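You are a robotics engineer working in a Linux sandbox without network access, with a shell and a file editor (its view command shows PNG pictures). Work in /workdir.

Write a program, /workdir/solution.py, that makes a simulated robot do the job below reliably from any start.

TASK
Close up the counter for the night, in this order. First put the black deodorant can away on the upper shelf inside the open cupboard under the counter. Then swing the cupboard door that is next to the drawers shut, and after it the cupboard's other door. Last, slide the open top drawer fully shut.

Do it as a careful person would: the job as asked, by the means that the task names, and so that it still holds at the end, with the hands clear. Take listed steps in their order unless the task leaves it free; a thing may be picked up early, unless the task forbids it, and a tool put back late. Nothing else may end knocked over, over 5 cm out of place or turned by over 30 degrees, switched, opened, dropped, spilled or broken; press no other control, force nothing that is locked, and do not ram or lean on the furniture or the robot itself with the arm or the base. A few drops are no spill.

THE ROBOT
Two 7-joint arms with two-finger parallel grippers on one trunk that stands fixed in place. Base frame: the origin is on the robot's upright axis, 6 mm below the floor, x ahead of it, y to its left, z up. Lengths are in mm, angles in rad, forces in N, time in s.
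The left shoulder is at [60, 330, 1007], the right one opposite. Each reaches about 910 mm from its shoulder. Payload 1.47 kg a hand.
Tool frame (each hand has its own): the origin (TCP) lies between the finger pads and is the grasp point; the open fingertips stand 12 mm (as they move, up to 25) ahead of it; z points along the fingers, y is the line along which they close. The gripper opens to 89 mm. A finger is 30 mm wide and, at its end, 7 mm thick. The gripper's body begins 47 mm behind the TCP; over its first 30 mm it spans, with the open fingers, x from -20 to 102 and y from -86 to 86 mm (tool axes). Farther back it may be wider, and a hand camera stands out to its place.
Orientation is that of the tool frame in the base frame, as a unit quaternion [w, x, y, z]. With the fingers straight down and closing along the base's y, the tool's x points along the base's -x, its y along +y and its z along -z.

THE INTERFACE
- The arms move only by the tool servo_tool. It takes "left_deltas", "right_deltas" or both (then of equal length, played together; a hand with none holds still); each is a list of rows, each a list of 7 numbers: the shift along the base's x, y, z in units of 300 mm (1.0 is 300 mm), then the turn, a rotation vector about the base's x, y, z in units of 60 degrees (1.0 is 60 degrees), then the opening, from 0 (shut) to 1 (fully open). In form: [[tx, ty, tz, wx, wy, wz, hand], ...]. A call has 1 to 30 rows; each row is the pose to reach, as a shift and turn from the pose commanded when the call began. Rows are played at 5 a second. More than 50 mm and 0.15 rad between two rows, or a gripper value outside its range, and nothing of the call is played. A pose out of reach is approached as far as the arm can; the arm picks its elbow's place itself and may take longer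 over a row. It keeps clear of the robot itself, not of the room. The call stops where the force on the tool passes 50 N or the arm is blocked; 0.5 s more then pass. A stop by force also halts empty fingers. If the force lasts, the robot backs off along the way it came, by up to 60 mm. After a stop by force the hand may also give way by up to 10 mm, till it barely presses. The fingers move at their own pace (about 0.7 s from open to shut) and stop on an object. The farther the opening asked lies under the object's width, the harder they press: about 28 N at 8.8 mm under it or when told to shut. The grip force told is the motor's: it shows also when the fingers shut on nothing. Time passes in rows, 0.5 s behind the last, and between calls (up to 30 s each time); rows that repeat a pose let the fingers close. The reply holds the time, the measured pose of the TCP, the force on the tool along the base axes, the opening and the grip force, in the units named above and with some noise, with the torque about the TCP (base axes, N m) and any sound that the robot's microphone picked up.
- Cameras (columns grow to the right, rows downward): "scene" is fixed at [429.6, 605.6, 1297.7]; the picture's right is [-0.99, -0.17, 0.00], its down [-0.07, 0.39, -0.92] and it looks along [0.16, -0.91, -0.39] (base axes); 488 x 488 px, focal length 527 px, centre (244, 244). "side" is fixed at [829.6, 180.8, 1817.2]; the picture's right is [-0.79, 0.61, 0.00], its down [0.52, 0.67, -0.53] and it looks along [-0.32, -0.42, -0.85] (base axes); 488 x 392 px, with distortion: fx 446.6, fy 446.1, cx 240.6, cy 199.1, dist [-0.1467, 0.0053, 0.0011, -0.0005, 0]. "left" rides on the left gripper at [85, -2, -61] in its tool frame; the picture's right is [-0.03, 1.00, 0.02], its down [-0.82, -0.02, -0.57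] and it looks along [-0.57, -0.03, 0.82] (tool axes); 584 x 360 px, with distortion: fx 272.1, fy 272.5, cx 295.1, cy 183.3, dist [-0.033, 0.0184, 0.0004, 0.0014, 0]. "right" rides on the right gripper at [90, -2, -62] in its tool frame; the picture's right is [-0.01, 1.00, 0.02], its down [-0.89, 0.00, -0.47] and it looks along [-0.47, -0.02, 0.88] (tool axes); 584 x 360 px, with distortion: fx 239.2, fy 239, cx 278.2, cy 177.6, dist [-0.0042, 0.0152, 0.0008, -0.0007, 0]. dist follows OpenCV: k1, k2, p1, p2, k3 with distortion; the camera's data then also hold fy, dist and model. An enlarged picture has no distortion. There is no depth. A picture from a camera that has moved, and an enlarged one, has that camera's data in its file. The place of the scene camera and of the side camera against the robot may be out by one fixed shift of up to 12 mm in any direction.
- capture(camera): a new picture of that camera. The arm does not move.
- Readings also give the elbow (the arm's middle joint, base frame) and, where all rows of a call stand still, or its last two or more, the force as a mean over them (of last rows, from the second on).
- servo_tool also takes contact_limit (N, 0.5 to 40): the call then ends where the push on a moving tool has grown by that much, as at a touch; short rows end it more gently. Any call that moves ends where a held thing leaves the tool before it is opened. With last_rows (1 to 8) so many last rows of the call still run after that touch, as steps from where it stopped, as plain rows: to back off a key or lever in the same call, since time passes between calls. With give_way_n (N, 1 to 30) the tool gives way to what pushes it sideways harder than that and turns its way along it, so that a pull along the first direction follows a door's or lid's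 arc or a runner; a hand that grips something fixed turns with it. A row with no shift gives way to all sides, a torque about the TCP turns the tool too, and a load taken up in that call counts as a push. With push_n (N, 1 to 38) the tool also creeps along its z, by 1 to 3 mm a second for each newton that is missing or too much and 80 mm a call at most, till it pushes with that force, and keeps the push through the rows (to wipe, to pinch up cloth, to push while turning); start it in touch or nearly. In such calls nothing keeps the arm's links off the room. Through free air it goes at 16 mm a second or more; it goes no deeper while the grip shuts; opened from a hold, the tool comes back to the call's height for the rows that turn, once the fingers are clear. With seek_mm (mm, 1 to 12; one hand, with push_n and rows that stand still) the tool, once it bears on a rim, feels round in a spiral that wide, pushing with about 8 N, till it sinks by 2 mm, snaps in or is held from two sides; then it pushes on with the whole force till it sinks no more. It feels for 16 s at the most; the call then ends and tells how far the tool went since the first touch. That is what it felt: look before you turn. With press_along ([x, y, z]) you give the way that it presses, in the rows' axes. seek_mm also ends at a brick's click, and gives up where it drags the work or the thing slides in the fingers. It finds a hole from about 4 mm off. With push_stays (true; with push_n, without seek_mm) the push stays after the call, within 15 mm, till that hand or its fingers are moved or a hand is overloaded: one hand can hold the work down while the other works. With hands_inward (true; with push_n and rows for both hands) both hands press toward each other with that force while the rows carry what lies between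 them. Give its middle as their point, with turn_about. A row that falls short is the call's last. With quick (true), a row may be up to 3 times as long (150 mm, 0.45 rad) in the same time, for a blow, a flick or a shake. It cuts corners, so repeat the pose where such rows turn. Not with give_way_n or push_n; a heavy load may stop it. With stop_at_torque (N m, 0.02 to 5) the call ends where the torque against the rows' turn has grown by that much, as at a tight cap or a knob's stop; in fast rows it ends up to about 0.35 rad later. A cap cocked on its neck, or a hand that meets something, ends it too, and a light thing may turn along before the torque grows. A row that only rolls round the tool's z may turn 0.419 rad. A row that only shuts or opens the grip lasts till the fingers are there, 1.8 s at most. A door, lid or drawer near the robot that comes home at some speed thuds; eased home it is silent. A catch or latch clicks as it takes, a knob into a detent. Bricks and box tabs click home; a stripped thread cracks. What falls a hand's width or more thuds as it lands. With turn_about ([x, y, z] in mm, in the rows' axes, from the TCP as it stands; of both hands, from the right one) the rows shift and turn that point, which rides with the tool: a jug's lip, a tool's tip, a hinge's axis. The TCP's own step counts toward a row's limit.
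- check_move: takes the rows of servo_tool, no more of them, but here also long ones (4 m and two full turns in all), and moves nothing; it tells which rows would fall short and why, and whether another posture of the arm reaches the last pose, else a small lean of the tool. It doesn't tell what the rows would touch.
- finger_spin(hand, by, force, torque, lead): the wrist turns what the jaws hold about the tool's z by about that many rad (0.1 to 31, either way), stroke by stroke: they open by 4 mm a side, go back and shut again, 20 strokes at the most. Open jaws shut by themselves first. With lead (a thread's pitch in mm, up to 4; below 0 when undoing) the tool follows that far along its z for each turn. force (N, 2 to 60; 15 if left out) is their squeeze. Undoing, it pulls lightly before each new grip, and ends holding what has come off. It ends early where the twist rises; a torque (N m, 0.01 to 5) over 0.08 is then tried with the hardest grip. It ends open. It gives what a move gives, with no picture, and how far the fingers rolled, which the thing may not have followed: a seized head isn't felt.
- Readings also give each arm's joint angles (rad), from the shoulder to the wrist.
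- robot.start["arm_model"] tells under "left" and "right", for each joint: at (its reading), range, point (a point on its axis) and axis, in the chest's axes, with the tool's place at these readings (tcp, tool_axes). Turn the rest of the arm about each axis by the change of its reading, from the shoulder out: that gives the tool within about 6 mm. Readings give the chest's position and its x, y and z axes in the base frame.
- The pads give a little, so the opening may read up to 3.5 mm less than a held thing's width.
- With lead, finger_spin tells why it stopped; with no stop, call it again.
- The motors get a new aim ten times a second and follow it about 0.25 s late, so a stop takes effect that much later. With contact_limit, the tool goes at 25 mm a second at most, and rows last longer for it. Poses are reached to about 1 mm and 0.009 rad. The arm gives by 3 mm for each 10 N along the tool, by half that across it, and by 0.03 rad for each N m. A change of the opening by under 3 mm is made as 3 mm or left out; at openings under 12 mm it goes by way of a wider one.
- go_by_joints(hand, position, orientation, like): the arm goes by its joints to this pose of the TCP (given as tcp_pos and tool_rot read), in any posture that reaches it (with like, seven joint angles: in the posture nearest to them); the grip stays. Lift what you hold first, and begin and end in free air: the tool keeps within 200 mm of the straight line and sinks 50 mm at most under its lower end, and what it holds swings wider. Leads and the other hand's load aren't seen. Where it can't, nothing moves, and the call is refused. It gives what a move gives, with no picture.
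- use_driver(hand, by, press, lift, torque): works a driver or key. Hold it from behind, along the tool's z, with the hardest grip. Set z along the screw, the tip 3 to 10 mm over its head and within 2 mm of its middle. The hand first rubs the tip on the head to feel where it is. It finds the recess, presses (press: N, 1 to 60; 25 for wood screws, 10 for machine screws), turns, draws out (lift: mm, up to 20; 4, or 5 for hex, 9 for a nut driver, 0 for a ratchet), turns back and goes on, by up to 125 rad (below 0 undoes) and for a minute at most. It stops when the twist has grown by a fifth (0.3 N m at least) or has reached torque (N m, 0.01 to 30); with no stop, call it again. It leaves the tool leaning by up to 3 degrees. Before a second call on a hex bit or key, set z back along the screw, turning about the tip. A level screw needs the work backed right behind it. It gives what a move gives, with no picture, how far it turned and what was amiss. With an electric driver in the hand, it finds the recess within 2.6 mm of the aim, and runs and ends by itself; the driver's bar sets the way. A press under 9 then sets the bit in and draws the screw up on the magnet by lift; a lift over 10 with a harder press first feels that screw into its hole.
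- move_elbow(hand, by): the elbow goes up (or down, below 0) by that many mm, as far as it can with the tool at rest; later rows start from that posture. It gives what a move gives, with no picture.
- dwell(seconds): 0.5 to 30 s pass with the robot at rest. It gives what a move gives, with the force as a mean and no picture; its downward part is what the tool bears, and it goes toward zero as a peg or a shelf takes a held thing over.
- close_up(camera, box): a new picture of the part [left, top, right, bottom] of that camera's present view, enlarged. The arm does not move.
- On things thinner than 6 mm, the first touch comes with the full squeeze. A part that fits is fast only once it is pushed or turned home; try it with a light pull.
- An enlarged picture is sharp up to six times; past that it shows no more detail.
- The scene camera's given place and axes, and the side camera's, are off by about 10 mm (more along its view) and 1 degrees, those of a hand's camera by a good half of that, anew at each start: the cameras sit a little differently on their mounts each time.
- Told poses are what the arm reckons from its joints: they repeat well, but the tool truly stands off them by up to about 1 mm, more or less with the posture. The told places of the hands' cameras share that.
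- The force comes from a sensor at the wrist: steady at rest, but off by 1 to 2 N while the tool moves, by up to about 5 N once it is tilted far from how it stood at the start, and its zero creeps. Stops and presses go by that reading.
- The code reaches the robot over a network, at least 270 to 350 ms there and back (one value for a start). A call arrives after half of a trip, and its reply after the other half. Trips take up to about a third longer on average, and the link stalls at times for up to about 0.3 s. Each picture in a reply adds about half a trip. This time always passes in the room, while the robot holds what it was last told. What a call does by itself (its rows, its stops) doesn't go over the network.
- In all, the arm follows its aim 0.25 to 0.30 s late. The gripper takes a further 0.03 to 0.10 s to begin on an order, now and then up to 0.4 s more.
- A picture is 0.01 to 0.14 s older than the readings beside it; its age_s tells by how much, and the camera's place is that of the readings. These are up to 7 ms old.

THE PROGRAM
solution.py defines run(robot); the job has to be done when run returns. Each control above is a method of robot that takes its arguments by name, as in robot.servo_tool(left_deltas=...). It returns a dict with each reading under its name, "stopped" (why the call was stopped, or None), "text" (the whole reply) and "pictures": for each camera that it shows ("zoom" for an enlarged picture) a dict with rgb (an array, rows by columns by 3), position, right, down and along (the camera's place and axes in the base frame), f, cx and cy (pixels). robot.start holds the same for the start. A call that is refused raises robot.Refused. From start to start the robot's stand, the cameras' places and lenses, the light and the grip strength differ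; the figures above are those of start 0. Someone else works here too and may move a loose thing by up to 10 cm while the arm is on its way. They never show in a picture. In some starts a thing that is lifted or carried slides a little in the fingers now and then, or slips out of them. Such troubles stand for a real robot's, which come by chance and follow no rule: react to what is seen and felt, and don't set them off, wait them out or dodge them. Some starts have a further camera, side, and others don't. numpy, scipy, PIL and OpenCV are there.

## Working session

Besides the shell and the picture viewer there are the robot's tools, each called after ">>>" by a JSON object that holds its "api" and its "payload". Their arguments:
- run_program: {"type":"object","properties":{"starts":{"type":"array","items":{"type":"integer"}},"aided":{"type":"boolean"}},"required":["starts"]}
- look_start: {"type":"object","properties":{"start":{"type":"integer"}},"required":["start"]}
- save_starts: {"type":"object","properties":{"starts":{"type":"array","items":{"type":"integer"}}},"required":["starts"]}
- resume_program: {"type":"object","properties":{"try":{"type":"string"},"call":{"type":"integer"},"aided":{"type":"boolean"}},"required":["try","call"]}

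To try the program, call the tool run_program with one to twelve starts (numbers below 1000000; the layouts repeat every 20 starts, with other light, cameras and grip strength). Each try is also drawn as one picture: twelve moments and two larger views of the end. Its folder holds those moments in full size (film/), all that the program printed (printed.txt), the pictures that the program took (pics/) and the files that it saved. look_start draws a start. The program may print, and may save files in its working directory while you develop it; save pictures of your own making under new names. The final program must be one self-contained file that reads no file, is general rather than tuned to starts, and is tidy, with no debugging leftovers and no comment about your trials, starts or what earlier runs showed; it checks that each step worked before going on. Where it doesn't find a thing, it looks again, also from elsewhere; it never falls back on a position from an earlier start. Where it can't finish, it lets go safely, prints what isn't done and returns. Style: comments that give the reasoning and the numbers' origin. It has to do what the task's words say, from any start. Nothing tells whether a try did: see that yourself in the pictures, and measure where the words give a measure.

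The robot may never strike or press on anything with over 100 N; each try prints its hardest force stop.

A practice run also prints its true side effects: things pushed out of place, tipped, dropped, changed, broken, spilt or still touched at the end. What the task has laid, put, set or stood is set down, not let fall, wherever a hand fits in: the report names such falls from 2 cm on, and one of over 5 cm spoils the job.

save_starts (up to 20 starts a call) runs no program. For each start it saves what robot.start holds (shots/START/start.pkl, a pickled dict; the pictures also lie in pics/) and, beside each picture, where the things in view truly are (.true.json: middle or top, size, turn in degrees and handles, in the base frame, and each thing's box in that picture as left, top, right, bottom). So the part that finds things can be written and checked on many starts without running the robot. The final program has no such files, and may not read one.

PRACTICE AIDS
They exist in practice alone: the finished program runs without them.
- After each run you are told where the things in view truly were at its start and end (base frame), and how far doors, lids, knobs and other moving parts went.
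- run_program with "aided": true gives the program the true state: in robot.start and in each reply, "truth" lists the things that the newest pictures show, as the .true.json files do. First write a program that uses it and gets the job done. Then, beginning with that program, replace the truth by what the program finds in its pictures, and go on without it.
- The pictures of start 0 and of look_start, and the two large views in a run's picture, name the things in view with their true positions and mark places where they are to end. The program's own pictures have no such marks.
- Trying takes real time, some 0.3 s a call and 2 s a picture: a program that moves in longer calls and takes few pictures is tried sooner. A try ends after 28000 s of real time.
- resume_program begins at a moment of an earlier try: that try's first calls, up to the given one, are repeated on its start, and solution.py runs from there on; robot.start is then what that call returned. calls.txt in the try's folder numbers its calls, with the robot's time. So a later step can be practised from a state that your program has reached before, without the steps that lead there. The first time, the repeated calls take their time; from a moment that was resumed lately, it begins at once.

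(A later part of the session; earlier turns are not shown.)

>>> {"api": "run_program", "payload": {"starts": [104,105,106,107,108,109,110,111,112,113,114,115]}}

```text
start 104: the program ran to its end; ended at 225 s after 90 calls; force stops 0; side effects: none; picture: runs/017_start104/film.png
truly, at the start (base frame, mm): deodorant can middle [576.0, -693.0, 919.0], turned 51.0 degrees; left stock cupboard door middle [455.0, -355.0, 506.0], turned to 90.0 degrees (shut 0.0, open 108.0); right stock cupboard door middle [95.0, -806.0, 506.0], turned to 90.0 degrees (shut 0.0, open 108.0); top drawer unit drawer middle [738.0, -311.0, 776.0], slid to 163.8 (shut 0.0, open 475.0); measuring jug middle [400.0, -954.0, 967.0], turned -125.0 degrees
truly, at the end (base frame, mm): deodorant can middle [544.0, -677.0, 539.0], turned 52.0 degrees; left stock cupboard door middle [491.0, -562.0, 506.0], turned to -0.0 degrees (shut 0.0, open 108.0); right stock cupboard door middle [305.0, -795.0, 506.0], turned to -0.0 degrees (shut 0.0, open 108.0); top drawer unit drawer middle [866.0, -413.0, 776.0], slid to -0.0 (shut 0.0, open 475.0); lid middle [849.0, -360.0, 1124.0], turned -139.0 degrees
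truly, parts that move: left stock cupboard door turns from 0 (shut) to 108 (open) degrees: 90 at the start, -0 to 90 on the way, -0 at the end; right stock cupboard door turns from 0 (shut) to 108 (open) degrees: 90 at the start, -0 to 90 on the way, -0 at the end; top drawer unit drawer slides from 0 (shut) to 475 (open) mm: 163.8 at the start, 0 to 163.8 on the way, -0 at the end; second drawer unit drawer slides from 0 (shut) to 475 (open) mm: -0 at the start, -0 to -0 on the way, -0 at the end; third drawer unit drawer slides from 0 (shut) to 475 (open) mm: 0 at the start, 0 to 0 on the way, 0 at the end
Done: the can is on the upper shelf, and both doors and the drawer are shut.

start 105: the program ran to its end; ended at 220 s after 90 calls; force stops 0; side effects: none; picture: runs/017_start105/film.png
truly, at the start (base frame, mm): deodorant can middle [718.0, -254.0, 922.0], turned 86.0 degrees; top stock cupboard shelf top [850.0, -364.0, 518.0], turned -94.0 degrees; left stock cupboard door middle [425.0, -45.0, 509.0], turned to 90.0 degrees (shut 0.0, open 108.0); right stock cupboard door middle [385.0, -638.0, 509.0], turned to 96.5 degrees (shut 0.0, open 108.0); top drawer unit drawer middle [646.0, 151.0, 778.0], slid to 150.0 (shut 0.0, open 475.0)
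truly, at the end (base frame, mm): deodorant can middle [683.0, -268.0, 542.0], turned 86.0 degrees; top stock cupboard shelf top [850.0, -364.0, 518.0], turned -94.0 degrees; left stock cupboard door middle [573.0, -196.0, 509.0], turned to -0.0 degrees (shut 0.0, open 108.0); right stock cupboard door middle [552.0, -493.0, 509.0], turned to -0.0 degrees (shut 0.0, open 108.0); top drawer unit drawer middle [796.0, 141.0, 778.0], slid to -0.0 (shut 0.0, open 475.0)
truly, parts that move: left stock cupboard door turns from 0 (shut) to 108 (open) degrees: 90 at the start, -0 to 90 on the way, -0 at the end; right stock cupboard door turns from 0 (shut) to 108 (open) degrees: 96.5 at the start, -0 to 96.5 on the way, -0 at the end; top drawer unit drawer slides from 0 (shut) to 475 (open) mm: 150 at the start, -0 to 150 on the way, -0 at the end; second drawer unit drawer slides from 0 (shut) to 475 (open) mm: -0 at the start, -0 to -0 on the way, -0 at the end; third drawer unit drawer slides from 0 (shut) to 475 (open) mm: 0 at the start, 0 to 0 on the way, 0 at the end
Done: the can is on the upper shelf, and both doors and the drawer are shut.

start 106: the program ran to its end; ended at 227 s after 91 calls; force stops 0; side effects: none; picture: runs/017_start106/film.png
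truly, at the start (base frame, mm): deodorant can middle [701.0, -231.0, 915.0], turned 88.0 degrees; top stock cupboard shelf top [839.0, -336.0, 512.0], turned -92.0 degrees; left stock cupboard door middle [403.0, -33.0, 503.0], turned to 90.0 degrees (shut 0.0, open 108.0); right stock cupboard door middle [384.0, -617.0, 503.0], turned to 92.5 degrees (shut 0.0, open 108.0); top drawer unit drawer middle [582.0, 173.0, 773.0], slid to 185.1 (shut 0.0, open 475.0); measuring jug middle [762.0, -494.0, 964.0], turned -24.0 degrees
truly, at the end (base frame, mm): deodorant can middle [662.0, -237.0, 535.0], turned 89.0 degrees; left stock cupboard door middle [556.0, -178.0, 503.0], turned to -0.0 degrees (shut 0.0, open 108.0); right stock cupboard door middle [547.0, -475.0, 503.0], turned to -0.0 degrees (shut 0.0, open 108.0); top drawer unit drawer middle [767.0, 167.0, 773.0], slid to -0.0 (shut 0.0, open 475.0)
truly, parts that move: left stock cupboard door turns from 0 (shut) to 108 (open) degrees: 90 at the start, -0 to 90 on the way, -0 at the end; right stock cupboard door turns from 0 (shut) to 108 (open) degrees: 92.5 at the start, 0 to 92.5 on the way, -0 at the end; top drawer unit drawer slides from 0 (shut) to 475 (open) mm: 185.1 at the start, -0 to 185.1 on the way, -0 at the end; second drawer unit drawer slides from 0 (shut) to 475 (open) mm: -0 at the start, -0 to -0 on the way, -0 at the end; third drawer unit drawer slides from 0 (shut) to 475 (open) mm: 0 at the start, 0 to 0 on the way, 0 at the end
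Done: the can is on the upper shelf, and both doors and the drawer are shut.

start 107: the program ran to its end; ended at 219 s after 90 calls; force stops 0; side effects: none; picture: runs/017_start107/film.png
truly, at the start (base frame, mm): deodorant can middle [651.0, -112.0, 926.0], turned 93.0 degrees; left stock cupboard door middle [337.0, 61.0, 514.0], turned to 90.0 degrees (shut 0.0, open 108.0); right stock cupboard door middle [367.0, -535.0, 514.0], turned to 97.5 degrees (shut 0.0, open 108.0); top drawer unit drawer middle [534.0, 283.0, 784.0], slid to 150.0 (shut 0.0, open 475.0); measuring jug middle [631.0, -381.0, 975.0], turned -23.0 degrees; lid middle [635.0, 318.0, 1132.0], turned -97.0 degrees; orange juice bottle middle [635.0, 318.0, 1019.0], turned -97.0 degrees; deodorant cap middle [699.0, -109.0, 926.0], turned 93.0 degrees; drink can middle [582.0, 404.0, 960.0], turned -111.0 degrees
truly, at the end (base frame, mm): deodorant can middle [616.0, -121.0, 546.0], turned 93.0 degrees; left stock cupboard door middle [502.0, -71.0, 514.0], turned to -0.0 degrees (shut 0.0, open 108.0); right stock cupboard door middle [517.0, -368.0, 514.0], turned to -0.0 degrees (shut 0.0, open 108.0); top drawer unit drawer middle [683.0, 290.0, 784.0], slid to -0.0 (shut 0.0, open 475.0); lid middle [635.0, 318.0, 1132.0], turned -97.0 degrees; drink can middle [582.0, 404.0, 960.0], turned -111.0 degrees; orange juice bottle middle [635.0, 318.0, 1019.0], turned -97.0 degrees
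truly, parts that move: left stock cupboard door turns from 0 (shut) to 108 (open) degrees: 90 at the start, -0 to 90 on the way, -0 at the end; right stock cupboard door turns from 0 (shut) to 108 (open) degrees: 97.5 at the start, -0 to 97.5 on the way, -0 at the end; top drawer unit drawer slides from 0 (shut) to 475 (open) mm: 150 at the start, -0 to 150 on the way, -0 at the end; second drawer unit drawer slides from 0 (shut) to 475 (open) mm: -0 at the start, -0 to -0 on the way, -0 at the end; third drawer unit drawer slides from 0 (shut) to 475 (open) mm: 0 at the start, 0 to 0 on the way, 0 at the end
Done: the can is on the upper shelf, and both doors and the drawer are shut.

start 108: the program ran to its end; ended at 231 s after 94 calls; force stops 0; side effects: none; picture: runs/017_start108/film.png
truly, at the start (base frame, mm): deodorant can middle [672.0, -317.0, 926.0], turned 84.0 degrees; left stock cupboard door middle [389.0, -116.0, 513.0], turned to 82.2 degrees (shut 0.0, open 108.0); right stock cupboard door middle [329.0, -651.0, 513.0], turned to 82.7 degrees (shut 0.0, open 108.0); top drawer unit drawer middle [607.0, 93.0, 783.0], slid to 161.9 (shut 0.0, open 475.0); measuring jug middle [613.0, -552.0, 975.0], turned -107.0 degrees; lid middle [725.0, 110.0, 1131.0], turned -106.0 degrees; deodorant cap middle [721.0, -323.0, 926.0], turned 84.0 degrees
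truly, at the end (base frame, mm): deodorant can middle [639.0, -294.0, 546.0], turned 84.0 degrees; left stock cupboard door middle [530.0, -252.0, 513.0], turned to -0.0 degrees (shut 0.0, open 108.0); right stock cupboard door middle [497.0, -548.0, 513.0], turned to -0.0 degrees (shut 0.0, open 108.0); top drawer unit drawer middle [768.0, 75.0, 783.0], slid to -0.0 (shut 0.0, open 475.0); lid middle [725.0, 110.0, 1131.0], turned -106.0 degrees
truly, parts that move: left stock cupboard door turns from 0 (shut) to 108 (open) degrees: 82.2 at the start, -0 to 82.2 on the way, -0 at the end; right stock cupboard door turns from 0 (shut) to 108 (open) degrees: 82.7 at the start, 0 to 82.7 on the way, -0 at the end; top drawer unit drawer slides from 0 (shut) to 475 (open) mm: 161.9 at the start, -0 to 161.9 on the way, -0 at the end; second drawer unit drawer slides from 0 (shut) to 475 (open) mm: -0 at the start, -0 to -0 on the way, -0 at the end; third drawer unit drawer slides from 0 (shut) to 475 (open) mm: 0 at the start, 0 to 0 on the way, 0 at the end
Done: the can is on the upper shelf, and both doors and the drawer are shut.

start 109: the program ran to its end; ended at 227 s after 91 calls; force stops 0; side effects: none; picture: runs/017_start109/film.png
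truly, at the start (base frame, mm): deodorant can middle [655.0, -48.0, 918.0], turned 92.0 degrees; left stock cupboard door middle [345.0, 128.0, 506.0], turned to 90.0 degrees (shut 0.0, open 108.0); right stock cupboard door middle [369.0, -449.0, 506.0], turned to 90.0 degrees (shut 0.0, open 108.0); top drawer unit drawer middle [543.0, 347.0, 776.0], slid to 150.0 (shut 0.0, open 475.0); lid middle [645.0, 382.0, 1124.0], turned -98.0 degrees; deodorant cap middle [701.0, -46.0, 918.0], turned 92.0 degrees; orange juice bottle middle [645.0, 382.0, 1012.0], turned -98.0 degrees
truly, at the end (base frame, mm): deodorant can middle [617.0, -59.0, 538.0], turned 93.0 degrees; left stock cupboard door middle [508.0, -6.0, 506.0], turned to -0.0 degrees (shut 0.0, open 108.0); right stock cupboard door middle [520.0, -303.0, 506.0], turned to -0.0 degrees (shut 0.0, open 108.0); top drawer unit drawer middle [693.0, 354.0, 776.0], slid to -0.0 (shut 0.0, open 475.0); lid middle [645.0, 382.0, 1124.0], turned -98.0 degrees; orange juice bottle middle [645.0, 382.0, 1012.0], turned -98.0 degrees; drink can middle [600.0, 474.0, 950.0], turned -113.0 degrees
truly, parts that move: left stock cupboard door turns from 0 (shut) to 108 (open) degrees: 90 at the start, -0 to 90 on the way, -0 at the end; right stock cupboard door turns from 0 (shut) to 108 (open) degrees: 90 at the start, -0 to 90 on the way, -0 at the end; top drawer unit drawer slides from 0 (shut) to 475 (open) mm: 150 at the start, -0 to 150 on the way, -0 at the end; second drawer unit drawer slides from 0 (shut) to 475 (open) mm: -0 at the start, -0 to -0 on the way, -0 at the end; third drawer unit drawer slides from 0 (shut) to 475 (open) mm: 0 at the start, 0 to 0 on the way, 0 at the end
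Done: the can is on the upper shelf, and both doors and the drawer are shut.

start 110: the program ran to its end; ended at 231 s after 94 calls; force stops 0; side effects: none; picture: runs/017_start110/film.png
truly, at the start (base frame, mm): deodorant can middle [669.0, -70.0, 916.0], turned 92.0 degrees; left stock cupboard door middle [361.0, 109.0, 505.0], turned to 90.0 degrees (shut 0.0, open 108.0); right stock cupboard door middle [380.0, -462.0, 505.0], turned to 87.6 degrees (shut 0.0, open 108.0); top drawer unit drawer middle [562.0, 327.0, 774.0], slid to 150.0 (shut 0.0, open 475.0); lid middle [664.0, 360.0, 1123.0], turned -98.0 degrees; orange juice bottle middle [664.0, 360.0, 1010.0], turned -98.0 degrees; measuring jug middle [689.0, -352.0, 966.0], turned -70.0 degrees; deodorant cap middle [715.0, -69.0, 916.0], turned 92.0 degrees
truly, at the end (base frame, mm): deodorant can middle [637.0, -79.0, 536.0], turned 91.0 degrees; left stock cupboard door middle [523.0, -26.0, 505.0], turned to -0.0 degrees (shut 0.0, open 108.0); right stock cupboard door middle [532.0, -323.0, 505.0], turned to -0.0 degrees (shut 0.0, open 108.0); top drawer unit drawer middle [712.0, 331.0, 774.0], slid to -0.0 (shut 0.0, open 475.0); lid middle [664.0, 360.0, 1123.0], turned -98.0 degrees
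truly, parts that move: left stock cupboard door turns from 0 (shut) to 108 (open) degrees: 90 at the start, -0 to 90 on the way, -0 at the end; right stock cupboard door turns from 0 (shut) to 108 (open) degrees: 87.6 at the start, 0 to 87.6 on the way, -0 at the end; top drawer unit drawer slides from 0 (shut) to 475 (open) mm: 150 at the start, 0 to 150 on the way, -0 at the end; second drawer unit drawer slides from 0 (shut) to 475 (open) mm: -0 at the start, -0 to -0 on the way, -0 at the end; third drawer unit drawer slides from 0 (shut) to 475 (open) mm: 0 at the start, 0 to 0 on the way, 0 at the end
Done: the can is on the upper shelf, and both doors and the drawer are shut.

start 111: the program ran to its end; ended at 220 s after 90 calls; force stops 0; side effects: none; picture: runs/017_start111/film.png
truly, at the start (base frame, mm): deodorant can middle [691.0, -257.0, 926.0], turned 84.0 degrees; top stock cupboard shelf top [818.0, -372.0, 522.0], turned -96.0 degrees; left stock cupboard door middle [407.0, -36.0, 513.0], turned to 90.0 degrees (shut 0.0, open 108.0); right stock cupboard door middle [343.0, -618.0, 513.0], turned to 93.1 degrees (shut 0.0, open 108.0); top drawer unit drawer middle [636.0, 151.0, 782.0], slid to 150.0 (shut 0.0, open 475.0); measuring jug middle [726.0, -501.0, 974.0], turned -52.0 degrees; deodorant cap middle [740.0, -263.0, 926.0], turned 84.0 degrees
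truly, at the end (base frame, mm): deodorant can middle [652.0, -265.0, 546.0], turned 84.0 degrees; top stock cupboard shelf top [818.0, -372.0, 522.0], turned -96.0 degrees; left stock cupboard door middle [548.0, -193.0, 513.0], turned to -0.0 degrees (shut 0.0, open 108.0); right stock cupboard door middle [516.0, -488.0, 513.0], turned to -0.0 degrees (shut 0.0, open 108.0); top drawer unit drawer middle [785.0, 135.0, 782.0], slid to -0.0 (shut 0.0, open 475.0)
truly, parts that move: left stock cupboard door turns from 0 (shut) to 108 (open) degrees: 90 at the start, -0 to 90 on the way, -0 at the end; right stock cupboard door turns from 0 (shut) to 108 (open) degrees: 93.1 at the start, 0 to 93.1 on the way, -0 at the end; top drawer unit drawer slides from 0 (shut) to 475 (open) mm: 150 at the start, 0 to 150 on the way, -0 at the end; second drawer unit drawer slides from 0 (shut) to 475 (open) mm: -0 at the start, -0 to -0 on the way, -0 at the end; third drawer unit drawer slides from 0 (shut) to 475 (open) mm: 0 at the start, 0 to 0 on the way, 0 at the end
Done: the can is on the upper shelf, and both doors and the drawer are shut.

start 112: the program ran to its end; ended at 217 s after 90 calls; force stops 0; side effects: none; picture: runs/017_start112/film.png
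truly, at the start (base frame, mm): deodorant can middle [660.0, -130.0, 920.0], turned 96.0 degrees; left stock cupboard door middle [337.0, 27.0, 507.0], turned to 90.0 degrees (shut 0.0, open 108.0); right stock cupboard door middle [396.0, -563.0, 507.0], turned to 95.8 degrees (shut 0.0, open 108.0); top drawer unit drawer middle [511.0, 257.0, 777.0], slid to 160.9 (shut 0.0, open 475.0)
truly, at the end (base frame, mm): deodorant can middle [628.0, -151.0, 540.0], turned 95.0 degrees; left stock cupboard door middle [507.0, -97.0, 507.0], turned to -0.0 degrees (shut 0.0, open 108.0); right stock cupboard door middle [537.0, -393.0, 507.0], turned to -0.0 degrees (shut 0.0, open 108.0); top drawer unit drawer middle [671.0, 273.0, 777.0], slid to -0.0 (shut 0.0, open 475.0); lid middle [622.0, 298.0, 1125.0], turned -94.0 degrees; drink can middle [572.0, 407.0, 957.0], turned -146.0 degrees; orange juice bottle middle [622.0, 298.0, 1012.0], turned -94.0 degrees
truly, parts that move: left stock cupboard door turns from 0 (shut) to 108 (open) degrees: 90 at the start, -0 to 90 on the way, -0 at the end; right stock cupboard door turns from 0 (shut) to 108 (open) degrees: 95.8 at the start, -0 to 95.8 on the way, -0 at the end; top drawer unit drawer slides from 0 (shut) to 475 (open) mm: 160.9 at the start, -0 to 160.9 on the way, -0 at the end; second drawer unit drawer slides from 0 (shut) to 475 (open) mm: -0 at the start, -0 to -0 on the way, -0 at the end; third drawer unit drawer slides from 0 (shut) to 475 (open) mm: 0 at the start, 0 to 0 on the way, 0 at the end
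Done: the can is on the upper shelf, and both doors and the drawer are shut.

start 113: the program ran to its end; ended at 214 s after 90 calls; force stops 0; side effects: none; picture: runs/017_start113/film.png
truly, at the start (base frame, mm): deodorant can middle [680.0, -208.0, 920.0], turned 84.0 degrees; left stock cupboard door middle [397.0, 13.0, 507.0], turned to 90.0 degrees (shut 0.0, open 108.0); right stock cupboard door middle [337.0, -546.0, 507.0], turned to 83.9 degrees (shut 0.0, open 108.0); top drawer unit drawer middle [626.0, 201.0, 777.0], slid to 150.0 (shut 0.0, open 475.0); measuring jug middle [702.0, -521.0, 968.0], turned -82.0 degrees
truly, at the end (base frame, mm): deodorant can middle [645.0, -210.0, 540.0], turned 84.0 degrees; left stock cupboard door middle [538.0, -143.0, 507.0], turned to -0.0 degrees (shut 0.0, open 108.0); right stock cupboard door middle [506.0, -439.0, 507.0], turned to -0.0 degrees (shut 0.0, open 108.0); top drawer unit drawer middle [775.0, 184.0, 777.0], slid to -0.0 (shut 0.0, open 475.0)
truly, parts that move: left stock cupboard door turns from 0 (shut) to 108 (open) degrees: 90 at the start, -0 to 90 on the way, -0 at the end; right stock cupboard door turns from 0 (shut) to 108 (open) degrees: 83.9 at the start, -0 to 83.9 on the way, -0 at the end; top drawer unit drawer slides from 0 (shut) to 475 (open) mm: 150 at the start, -0 to 150 on the way, -0 at the end; second drawer unit drawer slides from 0 (shut) to 475 (open) mm: -0 at the start, -0 to -0 on the way, -0 at the end; third drawer unit drawer slides from 0 (shut) to 475 (open) mm: 0 at the start, 0 to 0 on the way, 0 at the end
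Done: the can is on the upper shelf, and both doors and the drawer are shut.

start 114: the program ran to its end; ended at 219 s after 90 calls; force stops 0; side effects: none; picture: runs/017_start114/film.png
truly, at the start (base frame, mm): deodorant can middle [682.0, -201.0, 924.0], turned 87.0 degrees; left stock cupboard door middle [391.0, 5.0, 512.0], turned to 90.0 degrees (shut 0.0, open 108.0); right stock cupboard door middle [362.0, -553.0, 512.0], turned to 82.9 degrees (shut 0.0, open 108.0); top drawer unit drawer middle [610.0, 204.0, 782.0], slid to 150.0 (shut 0.0, open 475.0); lid middle [715.0, 228.0, 1130.0], turned -103.0 degrees; orange juice bottle middle [715.0, 228.0, 1018.0], turned -103.0 degrees
truly, at the end (base frame, mm): deodorant can middle [647.0, -210.0, 544.0], turned 86.0 degrees; left stock cupboard door middle [540.0, -144.0, 512.0], turned to -0.0 degrees (shut 0.0, open 108.0); right stock cupboard door middle [523.0, -441.0, 512.0], turned to -0.0 degrees (shut 0.0, open 108.0); top drawer unit drawer middle [760.0, 196.0, 782.0], slid to -0.0 (shut 0.0, open 475.0); lid middle [715.0, 228.0, 1130.0], turned -103.0 degrees
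truly, parts that move: left stock cupboard door turns from 0 (shut) to 108 (open) degrees: 90 at the start, -0 to 90 on the way, -0 at the end; right stock cupboard door turns from 0 (shut) to 108 (open) degrees: 82.9 at the start, 0 to 82.9 on the way, -0 at the end; top drawer unit drawer slides from 0 (shut) to 475 (open) mm: 150 at the start, 0 to 150 on the way, -0 at the end; second drawer unit drawer slides from 0 (shut) to 475 (open) mm: -0 at the start, -0 to -0 on the way, -0 at the end; third drawer unit drawer slides from 0 (shut) to 475 (open) mm: 0 at the start, 0 to 0 on the way, 0 at the end
Done: the can is on the upper shelf, and both doors and the drawer are shut.

start 115: the program ran to its end; ended at 236 s after 94 calls; force stops 0; side effects: none; picture: runs/017_start115/film.png
truly, at the start (base frame, mm): deodorant can middle [691.0, -24.0, 916.0], turned 86.0 degrees; left stock cupboard door middle [401.0, 184.0, 505.0], turned to 90.0 degrees (shut 0.0, open 108.0); right stock cupboard door middle [362.0, -398.0, 505.0], turned to 92.3 degrees (shut 0.0, open 108.0); top drawer unit drawer middle [621.0, 381.0, 774.0], slid to 150.0 (shut 0.0, open 475.0); lid middle [726.0, 404.0, 1123.0], turned -104.0 degrees
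truly, at the end (base frame, mm): deodorant can middle [657.0, -28.0, 537.0], turned 86.0 degrees; left stock cupboard door middle [548.0, 34.0, 505.0], turned to -0.0 degrees (shut 0.0, open 108.0); right stock cupboard door middle [529.0, -263.0, 505.0], turned to -0.0 degrees (shut 0.0, open 108.0); top drawer unit drawer middle [771.0, 371.0, 774.0], slid to -0.0 (shut 0.0, open 475.0); lid middle [726.0, 404.0, 1123.0], turned -104.0 degrees
truly, parts that move: left stock cupboard door turns from 0 (shut) to 108 (open) degrees: 90 at the start, -0 to 90 on the way, -0 at the end; right stock cupboard door turns from 0 (shut) to 108 (open) degrees: 92.3 at the start, -0 to 92.3 on the way, -0 at the end; top drawer unit drawer slides from 0 (shut) to 475 (open) mm: 150 at the start, 0 to 150 on the way, -0 at the end; second drawer unit drawer slides from 0 (shut) to 475 (open) mm: -0 at the start, -0 to -0 on the way, -0 at the end; third drawer unit drawer slides from 0 (shut) to 475 (open) mm: 0 at the start, 0 to 0 on the way, 0 at the end
Done: the can is on the upper shelf, and both doors and the drawer are shut.
```

>>> {"api": "run_program", "payload": {"starts": [116,117,118,119,120,121,122,123]}}

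```text
start 116: the program ran to its end; ended at 219 s after 90 calls; force stops 0; side effects: none; picture: runs/018_start116/film.png
truly, at the start (base frame, mm): deodorant can middle [693.0, -182.0, 916.0], turned 89.0 degrees; left stock cupboard door middle [393.0, 12.0, 504.0], turned to 90.0 degrees (shut 0.0, open 108.0); right stock cupboard door middle [384.0, -556.0, 504.0], turned to 86.3 degrees (shut 0.0, open 108.0); top drawer unit drawer middle [604.0, 220.0, 774.0], slid to 150.0 (shut 0.0, open 475.0); measuring jug middle [741.0, -494.0, 965.0], turned -46.0 degrees; lid middle [708.0, 248.0, 1122.0], turned -101.0 degrees
truly, at the end (base frame, mm): left stock cupboard door middle [548.0, -130.0, 504.0], turned to -0.0 degrees (shut 0.0, open 108.0); right stock cupboard door middle [543.0, -428.0, 504.0], turned to -0.0 degrees (shut 0.0, open 108.0); top drawer unit drawer middle [754.0, 217.0, 774.0], slid to -0.0 (shut 0.0, open 475.0); lid middle [708.0, 248.0, 1122.0], turned -101.0 degrees
truly, parts that move: left stock cupboard door turns from 0 (shut) to 108 (open) degrees: 90 at the start, -0 to 90 on the way, -0 at the end; right stock cupboard door turns from 0 (shut) to 108 (open) degrees: 86.3 at the start, -0 to 86.3 on the way, -0 at the end; top drawer unit drawer slides from 0 (shut) to 475 (open) mm: 150 at the start, 0 to 150 on the way, -0 at the end; second drawer unit drawer slides from 0 (shut) to 475 (open) mm: -0 at the start, -0 to -0 on the way, -0 at the end; third drawer unit drawer slides from 0 (shut) to 475 (open) mm: 0 at the start, 0 to 0 on the way, 0 at the end
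Done: the can is on the upper shelf, and both doors and the drawer are shut.

start 117: the program ran to its end; ended at 0 s after 0 calls; force stops 0; side effects: none; picture: runs/018_start117/film.png
truly, at the start (base frame, mm): deodorant can middle [668.0, -110.0, 925.0], turned 95.0 degrees; left stock cupboard door middle [346.0, 51.0, 512.0], turned to 90.0 degrees (shut 0.0, open 108.0); right stock cupboard door middle [399.0, -524.0, 512.0], turned to 90.0 degrees (shut 0.0, open 108.0); top drawer unit drawer middle [505.0, 277.0, 782.0], slid to 179.0 (shut 0.0, open 475.0); lid middle [634.0, 319.0, 1130.0], turned -95.0 degrees; orange juice bottle middle [634.0, 319.0, 1017.0], turned -95.0 degrees; deodorant cap middle [717.0, -105.0, 925.0], turned 95.0 degrees
truly, at the end (base frame, mm): deodorant can middle [668.0, -110.0, 925.0], turned 95.0 degrees; left stock cupboard door middle [346.0, 51.0, 512.0], turned to 90.0 degrees (shut 0.0, open 108.0); right stock cupboard door middle [399.0, -524.0, 512.0], turned to 90.0 degrees (shut 0.0, open 108.0); top drawer unit drawer middle [505.0, 277.0, 782.0], slid to 179.0 (shut 0.0, open 475.0); lid middle [634.0, 319.0, 1130.0], turned -95.0 degrees; orange juice bottle middle [634.0, 319.0, 1017.0], turned -95.0 degrees; deodorant cap middle [717.0, -105.0, 925.0], turned 95.0 degrees
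truly, parts that move: left stock cupboard door turns from 0 (shut) to 108 (open) degrees: 90 at the start, 90 to 90 on the way, 90 at the end; right stock cupboard door turns from 0 (shut) to 108 (open) degrees: 90 at the start, 90 to 90 on the way, 90 at the end; top drawer unit drawer slides from 0 (shut) to 475 (open) mm: 179 at the start, 179 to 179 on the way, 179 at the end
Stopped: the left arm has no way to the side. Not done: put the can on the upper shelf; shut the door next to the drawers; shut the other door; shut the top drawer.

start 118: the program ran to its end; ended at 215 s after 90 calls; force stops 0; side effects: none; picture: runs/018_start118/film.png
truly, at the start (base frame, mm): deodorant can middle [705.0, -185.0, 915.0], turned 89.0 degrees; left stock cupboard door middle [403.0, 9.0, 502.0], turned to 90.0 degrees (shut 0.0, open 108.0); right stock cupboard door middle [393.0, -584.0, 502.0], turned to 96.0 degrees (shut 0.0, open 108.0); top drawer unit drawer middle [603.0, 217.0, 772.0], slid to 160.2 (shut 0.0, open 475.0); lid middle [717.0, 245.0, 1120.0], turned -101.0 degrees; orange juice bottle middle [717.0, 245.0, 1008.0], turned -101.0 degrees
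truly, at the end (base frame, mm): deodorant can middle [671.0, -194.0, 535.0], turned 89.0 degrees; left stock cupboard door middle [558.0, -134.0, 502.0], turned to -0.0 degrees (shut 0.0, open 108.0); right stock cupboard door middle [553.0, -431.0, 502.0], turned to -0.0 degrees (shut 0.0, open 108.0); top drawer unit drawer middle [764.0, 214.0, 772.0], slid to -0.0 (shut 0.0, open 475.0); lid middle [717.0, 245.0, 1120.0], turned -101.0 degrees
truly, parts that move: left stock cupboard door turns from 0 (shut) to 108 (open) degrees: 90 at the start, -0 to 90 on the way, -0 at the end; right stock cupboard door turns from 0 (shut) to 108 (open) degrees: 96 at the start, -0 to 96 on the way, -0 at the end; top drawer unit drawer slides from 0 (shut) to 475 (open) mm: 160.2 at the start, -0 to 160.2 on the way, -0 at the end; second drawer unit drawer slides from 0 (shut) to 475 (open) mm: -0 at the start, -0 to -0 on the way, -0 at the end; third drawer unit drawer slides from 0 (shut) to 475 (open) mm: 0 at the start, 0 to 0 on the way, 0 at the end
Done: the can is on the upper shelf, and both doors and the drawer are shut.

start 119: the program ran to its end; ended at 217 s after 90 calls; force stops 0; side effects: none; picture: runs/018_start119/film.png
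truly, at the start (base frame, mm): deodorant can middle [667.0, -108.0, 931.0], turned 95.0 degrees; left stock cupboard door middle [346.0, 53.0, 518.0], turned to 90.0 degrees (shut 0.0, open 108.0); right stock cupboard door middle [398.0, -502.0, 518.0], turned to 82.0 degrees (shut 0.0, open 108.0); top drawer unit drawer middle [534.0, 281.0, 788.0], slid to 150.0 (shut 0.0, open 475.0); lid middle [634.0, 320.0, 1136.0], turned -95.0 degrees
truly, at the end (base frame, mm): deodorant can middle [633.0, -123.0, 551.0], turned 95.0 degrees; left stock cupboard door middle [515.0, -73.0, 518.0], turned to -0.0 degrees (shut 0.0, open 108.0); right stock cupboard door middle [541.0, -369.0, 518.0], turned to -0.0 degrees (shut 0.0, open 108.0); top drawer unit drawer middle [683.0, 295.0, 788.0], slid to -0.0 (shut 0.0, open 475.0); lid middle [634.0, 320.0, 1136.0], turned -95.0 degrees; drink can middle [595.0, 423.0, 966.0], turned -71.0 degrees; orange juice bottle middle [634.0, 320.0, 1024.0], turned -95.0 degrees
truly, parts that move: left stock cupboard door turns from 0 (shut) to 108 (open) degrees: 90 at the start, -0 to 90 on the way, -0 at the end; right stock cupboard door turns from 0 (shut) to 108 (open) degrees: 82 at the start, 0 to 82 on the way, -0 at the end; top drawer unit drawer slides from 0 (shut) to 475 (open) mm: 150 at the start, -0 to 150 on the way, -0 at the end; second drawer unit drawer slides from 0 (shut) to 475 (open) mm: -0 at the start, -0 to -0 on the way, -0 at the end; third drawer unit drawer slides from 0 (shut) to 475 (open) mm: 0 at the start, 0 to 0 on the way, 0 at the end
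Done: the can is on the upper shelf, and both doors and the drawer are shut.

start 120: the program ran to its end; ended at 220 s after 90 calls; force stops 0; side effects: none; picture: runs/018_start120/film.png
truly, at the start (base frame, mm): deodorant can middle [704.0, -536.0, 929.0], turned 51.0 degrees; top stock cupboard shelf top [751.0, -702.0, 526.0], turned -129.0 degrees; left stock cupboard door middle [584.0, -197.0, 517.0], turned to 90.0 degrees (shut 0.0, open 108.0); right stock cupboard door middle [216.0, -654.0, 517.0], turned to 93.5 degrees (shut 0.0, open 108.0); top drawer unit drawer middle [878.0, -163.0, 787.0], slid to 150.0 (shut 0.0, open 475.0); measuring jug middle [511.0, -756.0, 978.0], turned -149.0 degrees
truly, at the end (base frame, mm): deodorant can middle [671.0, -523.0, 549.0], turned 51.0 degrees; top stock cupboard shelf top [751.0, -702.0, 526.0], turned -129.0 degrees; left stock cupboard door middle [619.0, -405.0, 517.0], turned to -0.0 degrees (shut 0.0, open 108.0); right stock cupboard door middle [433.0, -637.0, 517.0], turned to -0.0 degrees (shut 0.0, open 108.0); top drawer unit drawer middle [995.0, -257.0, 787.0], slid to -0.0 (shut 0.0, open 475.0)
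truly, parts that move: left stock cupboard door turns from 0 (shut) to 108 (open) degrees: 90 at the start, -0 to 90 on the way, -0 at the end; right stock cupboard door turns from 0 (shut) to 108 (open) degrees: 93.5 at the start, 0 to 93.5 on the way, -0 at the end; top drawer unit drawer slides from 0 (shut) to 475 (open) mm: 150 at the start, -0 to 150 on the way, -0 at the end; second drawer unit drawer slides from 0 (shut) to 475 (open) mm: -0 at the start, -0 to -0 on the way, -0 at the end; third drawer unit drawer slides from 0 (shut) to 475 (open) mm: 0 at the start, 0 to 0 on the way, 0 at the end
Done: the can is on the upper shelf, and both doors and the drawer are shut.

start 121: the program ran to its end; ended at 216 s after 90 calls; force stops 0; side effects: none; picture: runs/018_start121/film.png
truly, at the start (base frame, mm): deodorant can middle [689.0, -84.0, 916.0], turned 96.0 degrees; left stock cupboard door middle [369.0, 64.0, 504.0], turned to 87.2 degrees (shut 0.0, open 108.0); right stock cupboard door middle [430.0, -495.0, 504.0], turned to 86.8 degrees (shut 0.0, open 108.0); top drawer unit drawer middle [551.0, 303.0, 774.0], slid to 150.0 (shut 0.0, open 475.0); lid middle [651.0, 344.0, 1122.0], turned -94.0 degrees; orange juice bottle middle [651.0, 344.0, 1010.0], turned -94.0 degrees; deodorant cap middle [735.0, -79.0, 916.0], turned 96.0 degrees; drink can middle [600.0, 431.0, 949.0], turned -105.0 degrees
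truly, at the end (base frame, mm): deodorant can middle [655.0, -96.0, 536.0], turned 96.0 degrees; left stock cupboard door middle [539.0, -51.0, 504.0], turned to -0.0 degrees (shut 0.0, open 108.0); right stock cupboard door middle [571.0, -347.0, 504.0], turned to -0.0 degrees (shut 0.0, open 108.0); top drawer unit drawer middle [700.0, 319.0, 774.0], slid to -0.0 (shut 0.0, open 475.0); lid middle [651.0, 344.0, 1122.0], turned -94.0 degrees; drink can middle [600.0, 431.0, 949.0], turned -105.0 degrees; orange juice bottle middle [651.0, 344.0, 1010.0], turned -94.0 degrees
truly, parts that move: left stock cupboard door turns from 0 (shut) to 108 (open) degrees: 87.2 at the start, -0 to 87.2 on the way, -0 at the end; right stock cupboard door turns from 0 (shut) to 108 (open) degrees: 86.8 at the start, -0 to 86.8 on the way, -0 at the end; top drawer unit drawer slides from 0 (shut) to 475 (open) mm: 150 at the start, -0 to 150 on the way, -0 at the end; second drawer unit drawer slides from 0 (shut) to 475 (open) mm: -0 at the start, -0 to -0 on the way, -0 at the end; third drawer unit drawer slides from 0 (shut) to 475 (open) mm: 0 at the start, 0 to 0 on the way, 0 at the end
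Done: the can is on the upper shelf, and both doors and the drawer are shut.

start 122: the program ran to its end; ended at 219 s after 91 calls; force stops 0; side effects: none; picture: runs/018_start122/film.png
truly, at the start (base frame, mm): deodorant can middle [665.0, -17.0, 933.0], turned 94.0 degrees; left stock cupboard door middle [351.0, 133.0, 520.0], turned to 83.0 degrees (shut 0.0, open 108.0); right stock cupboard door middle [386.0, -431.0, 520.0], turned to 92.2 degrees (shut 0.0, open 108.0); top drawer unit drawer middle [541.0, 375.0, 790.0], slid to 150.0 (shut 0.0, open 475.0); lid middle [642.0, 412.0, 1138.0], turned -96.0 degrees; measuring jug middle [755.0, -247.0, 982.0], turned -107.0 degrees
truly, at the end (base frame, mm): deodorant can middle [625.0, -28.0, 553.0], turned 94.0 degrees; left stock cupboard door middle [514.0, 22.0, 520.0], turned to -0.0 degrees (shut 0.0, open 108.0); right stock cupboard door middle [534.0, -275.0, 520.0], turned to -0.0 degrees (shut 0.0, open 108.0); top drawer unit drawer middle [690.0, 385.0, 790.0], slid to -0.0 (shut 0.0, open 475.0); lid middle [642.0, 412.0, 1138.0], turned -96.0 degrees; orange juice bottle middle [642.0, 412.0, 1026.0], turned -96.0 degrees; drink can middle [597.0, 505.0, 965.0], turned -49.0 degrees
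truly, parts that move: left stock cupboard door turns from 0 (shut) to 108 (open) degrees: 83 at the start, -0 to 83 on the way, -0 at the end; right stock cupboard door turns from 0 (shut) to 108 (open) degrees: 92.2 at the start, -0 to 92.2 on the way, -0 at the end; top drawer unit drawer slides from 0 (shut) to 475 (open) mm: 150 at the start, -0 to 150 on the way, -0 at the end; second drawer unit drawer slides from 0 (shut) to 475 (open) mm: -0 at the start, -0 to -0 on the way, -0 at the end; third drawer unit drawer slides from 0 (shut) to 475 (open) mm: 0 at the start, 0 to 0 on the way, 0 at the end
Done: the can is on the upper shelf, and both doors and the drawer are shut.

start 123: the program ran to its end; ended at 223 s after 90 calls; force stops 0; side effects: none; picture: runs/018_start123/film.png
truly, at the start (base frame, mm): deodorant can middle [707.0, -309.0, 918.0], turned 84.0 degrees; left stock cupboard door middle [424.0, -95.0, 505.0], turned to 87.3 degrees (shut 0.0, open 108.0); right stock cupboard door middle [363.0, -650.0, 505.0], turned to 85.3 degrees (shut 0.0, open 108.0); top drawer unit drawer middle [653.0, 99.0, 775.0], slid to 150.0 (shut 0.0, open 475.0); lid middle [759.0, 118.0, 1123.0], turned -106.0 degrees; orange juice bottle middle [759.0, 118.0, 1010.0], turned -106.0 degrees; measuring jug middle [736.0, -557.0, 966.0], turned -123.0 degrees
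truly, at the end (base frame, mm): deodorant can middle [669.0, -313.0, 538.0], turned 84.0 degrees; left stock cupboard door middle [565.0, -244.0, 505.0], turned to -0.0 degrees (shut 0.0, open 108.0); right stock cupboard door middle [532.0, -540.0, 505.0], turned to -0.0 degrees (shut 0.0, open 108.0); top drawer unit drawer middle [803.0, 83.0, 775.0], slid to -0.0 (shut 0.0, open 475.0)
truly, parts that move: left stock cupboard door turns from 0 (shut) to 108 (open) degrees: 87.3 at the start, -0 to 87.3 on the way, -0 at the end; right stock cupboard door turns from 0 (shut) to 108 (open) degrees: 85.3 at the start, 0 to 85.3 on the way, -0 at the end; top drawer unit drawer slides from 0 (shut) to 475 (open) mm: 150 at the start, 0 to 150 on the way, -0 at the end; second drawer unit drawer slides from 0 (shut) to 475 (open) mm: -0 at the start, -0 to -0 on the way, -0 at the end; third drawer unit drawer slides from 0 (shut) to 475 (open) mm: 0 at the start, 0 to 0 on the way, 0 at the end
Done: the can is on the upper shelf, and both doors and the drawer are shut.
```

View /workdir/runs/017_start111/film.png

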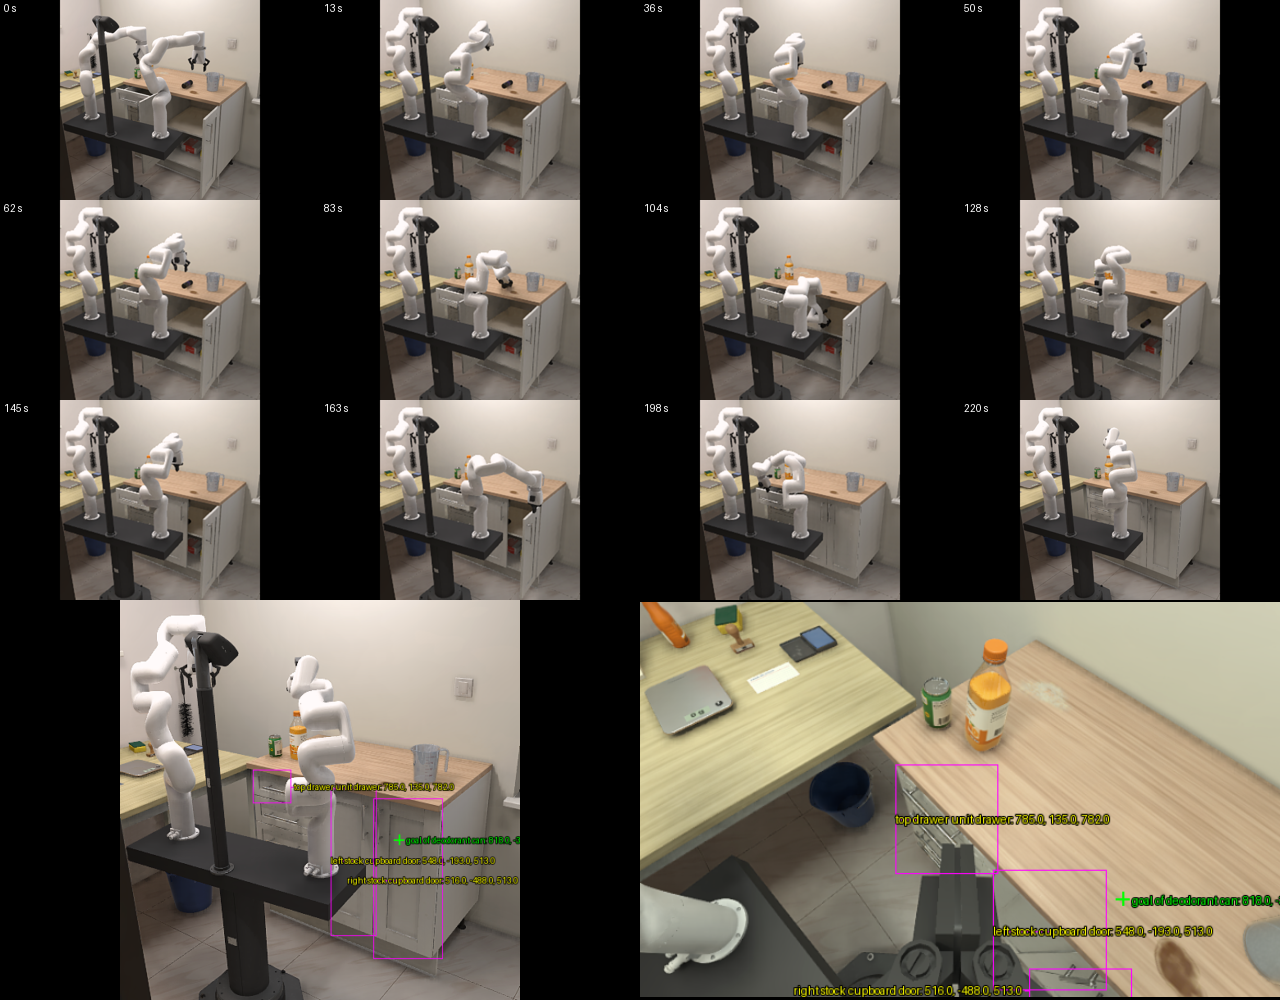

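>>> {"api": "save_starts", "payload": {"starts": [117]}}

```text
shots/117: start.pkl, pics/000_scene.true.json, pics/000_right.true.json, pics/000_left.true.json, pics/000_side.true.json
```

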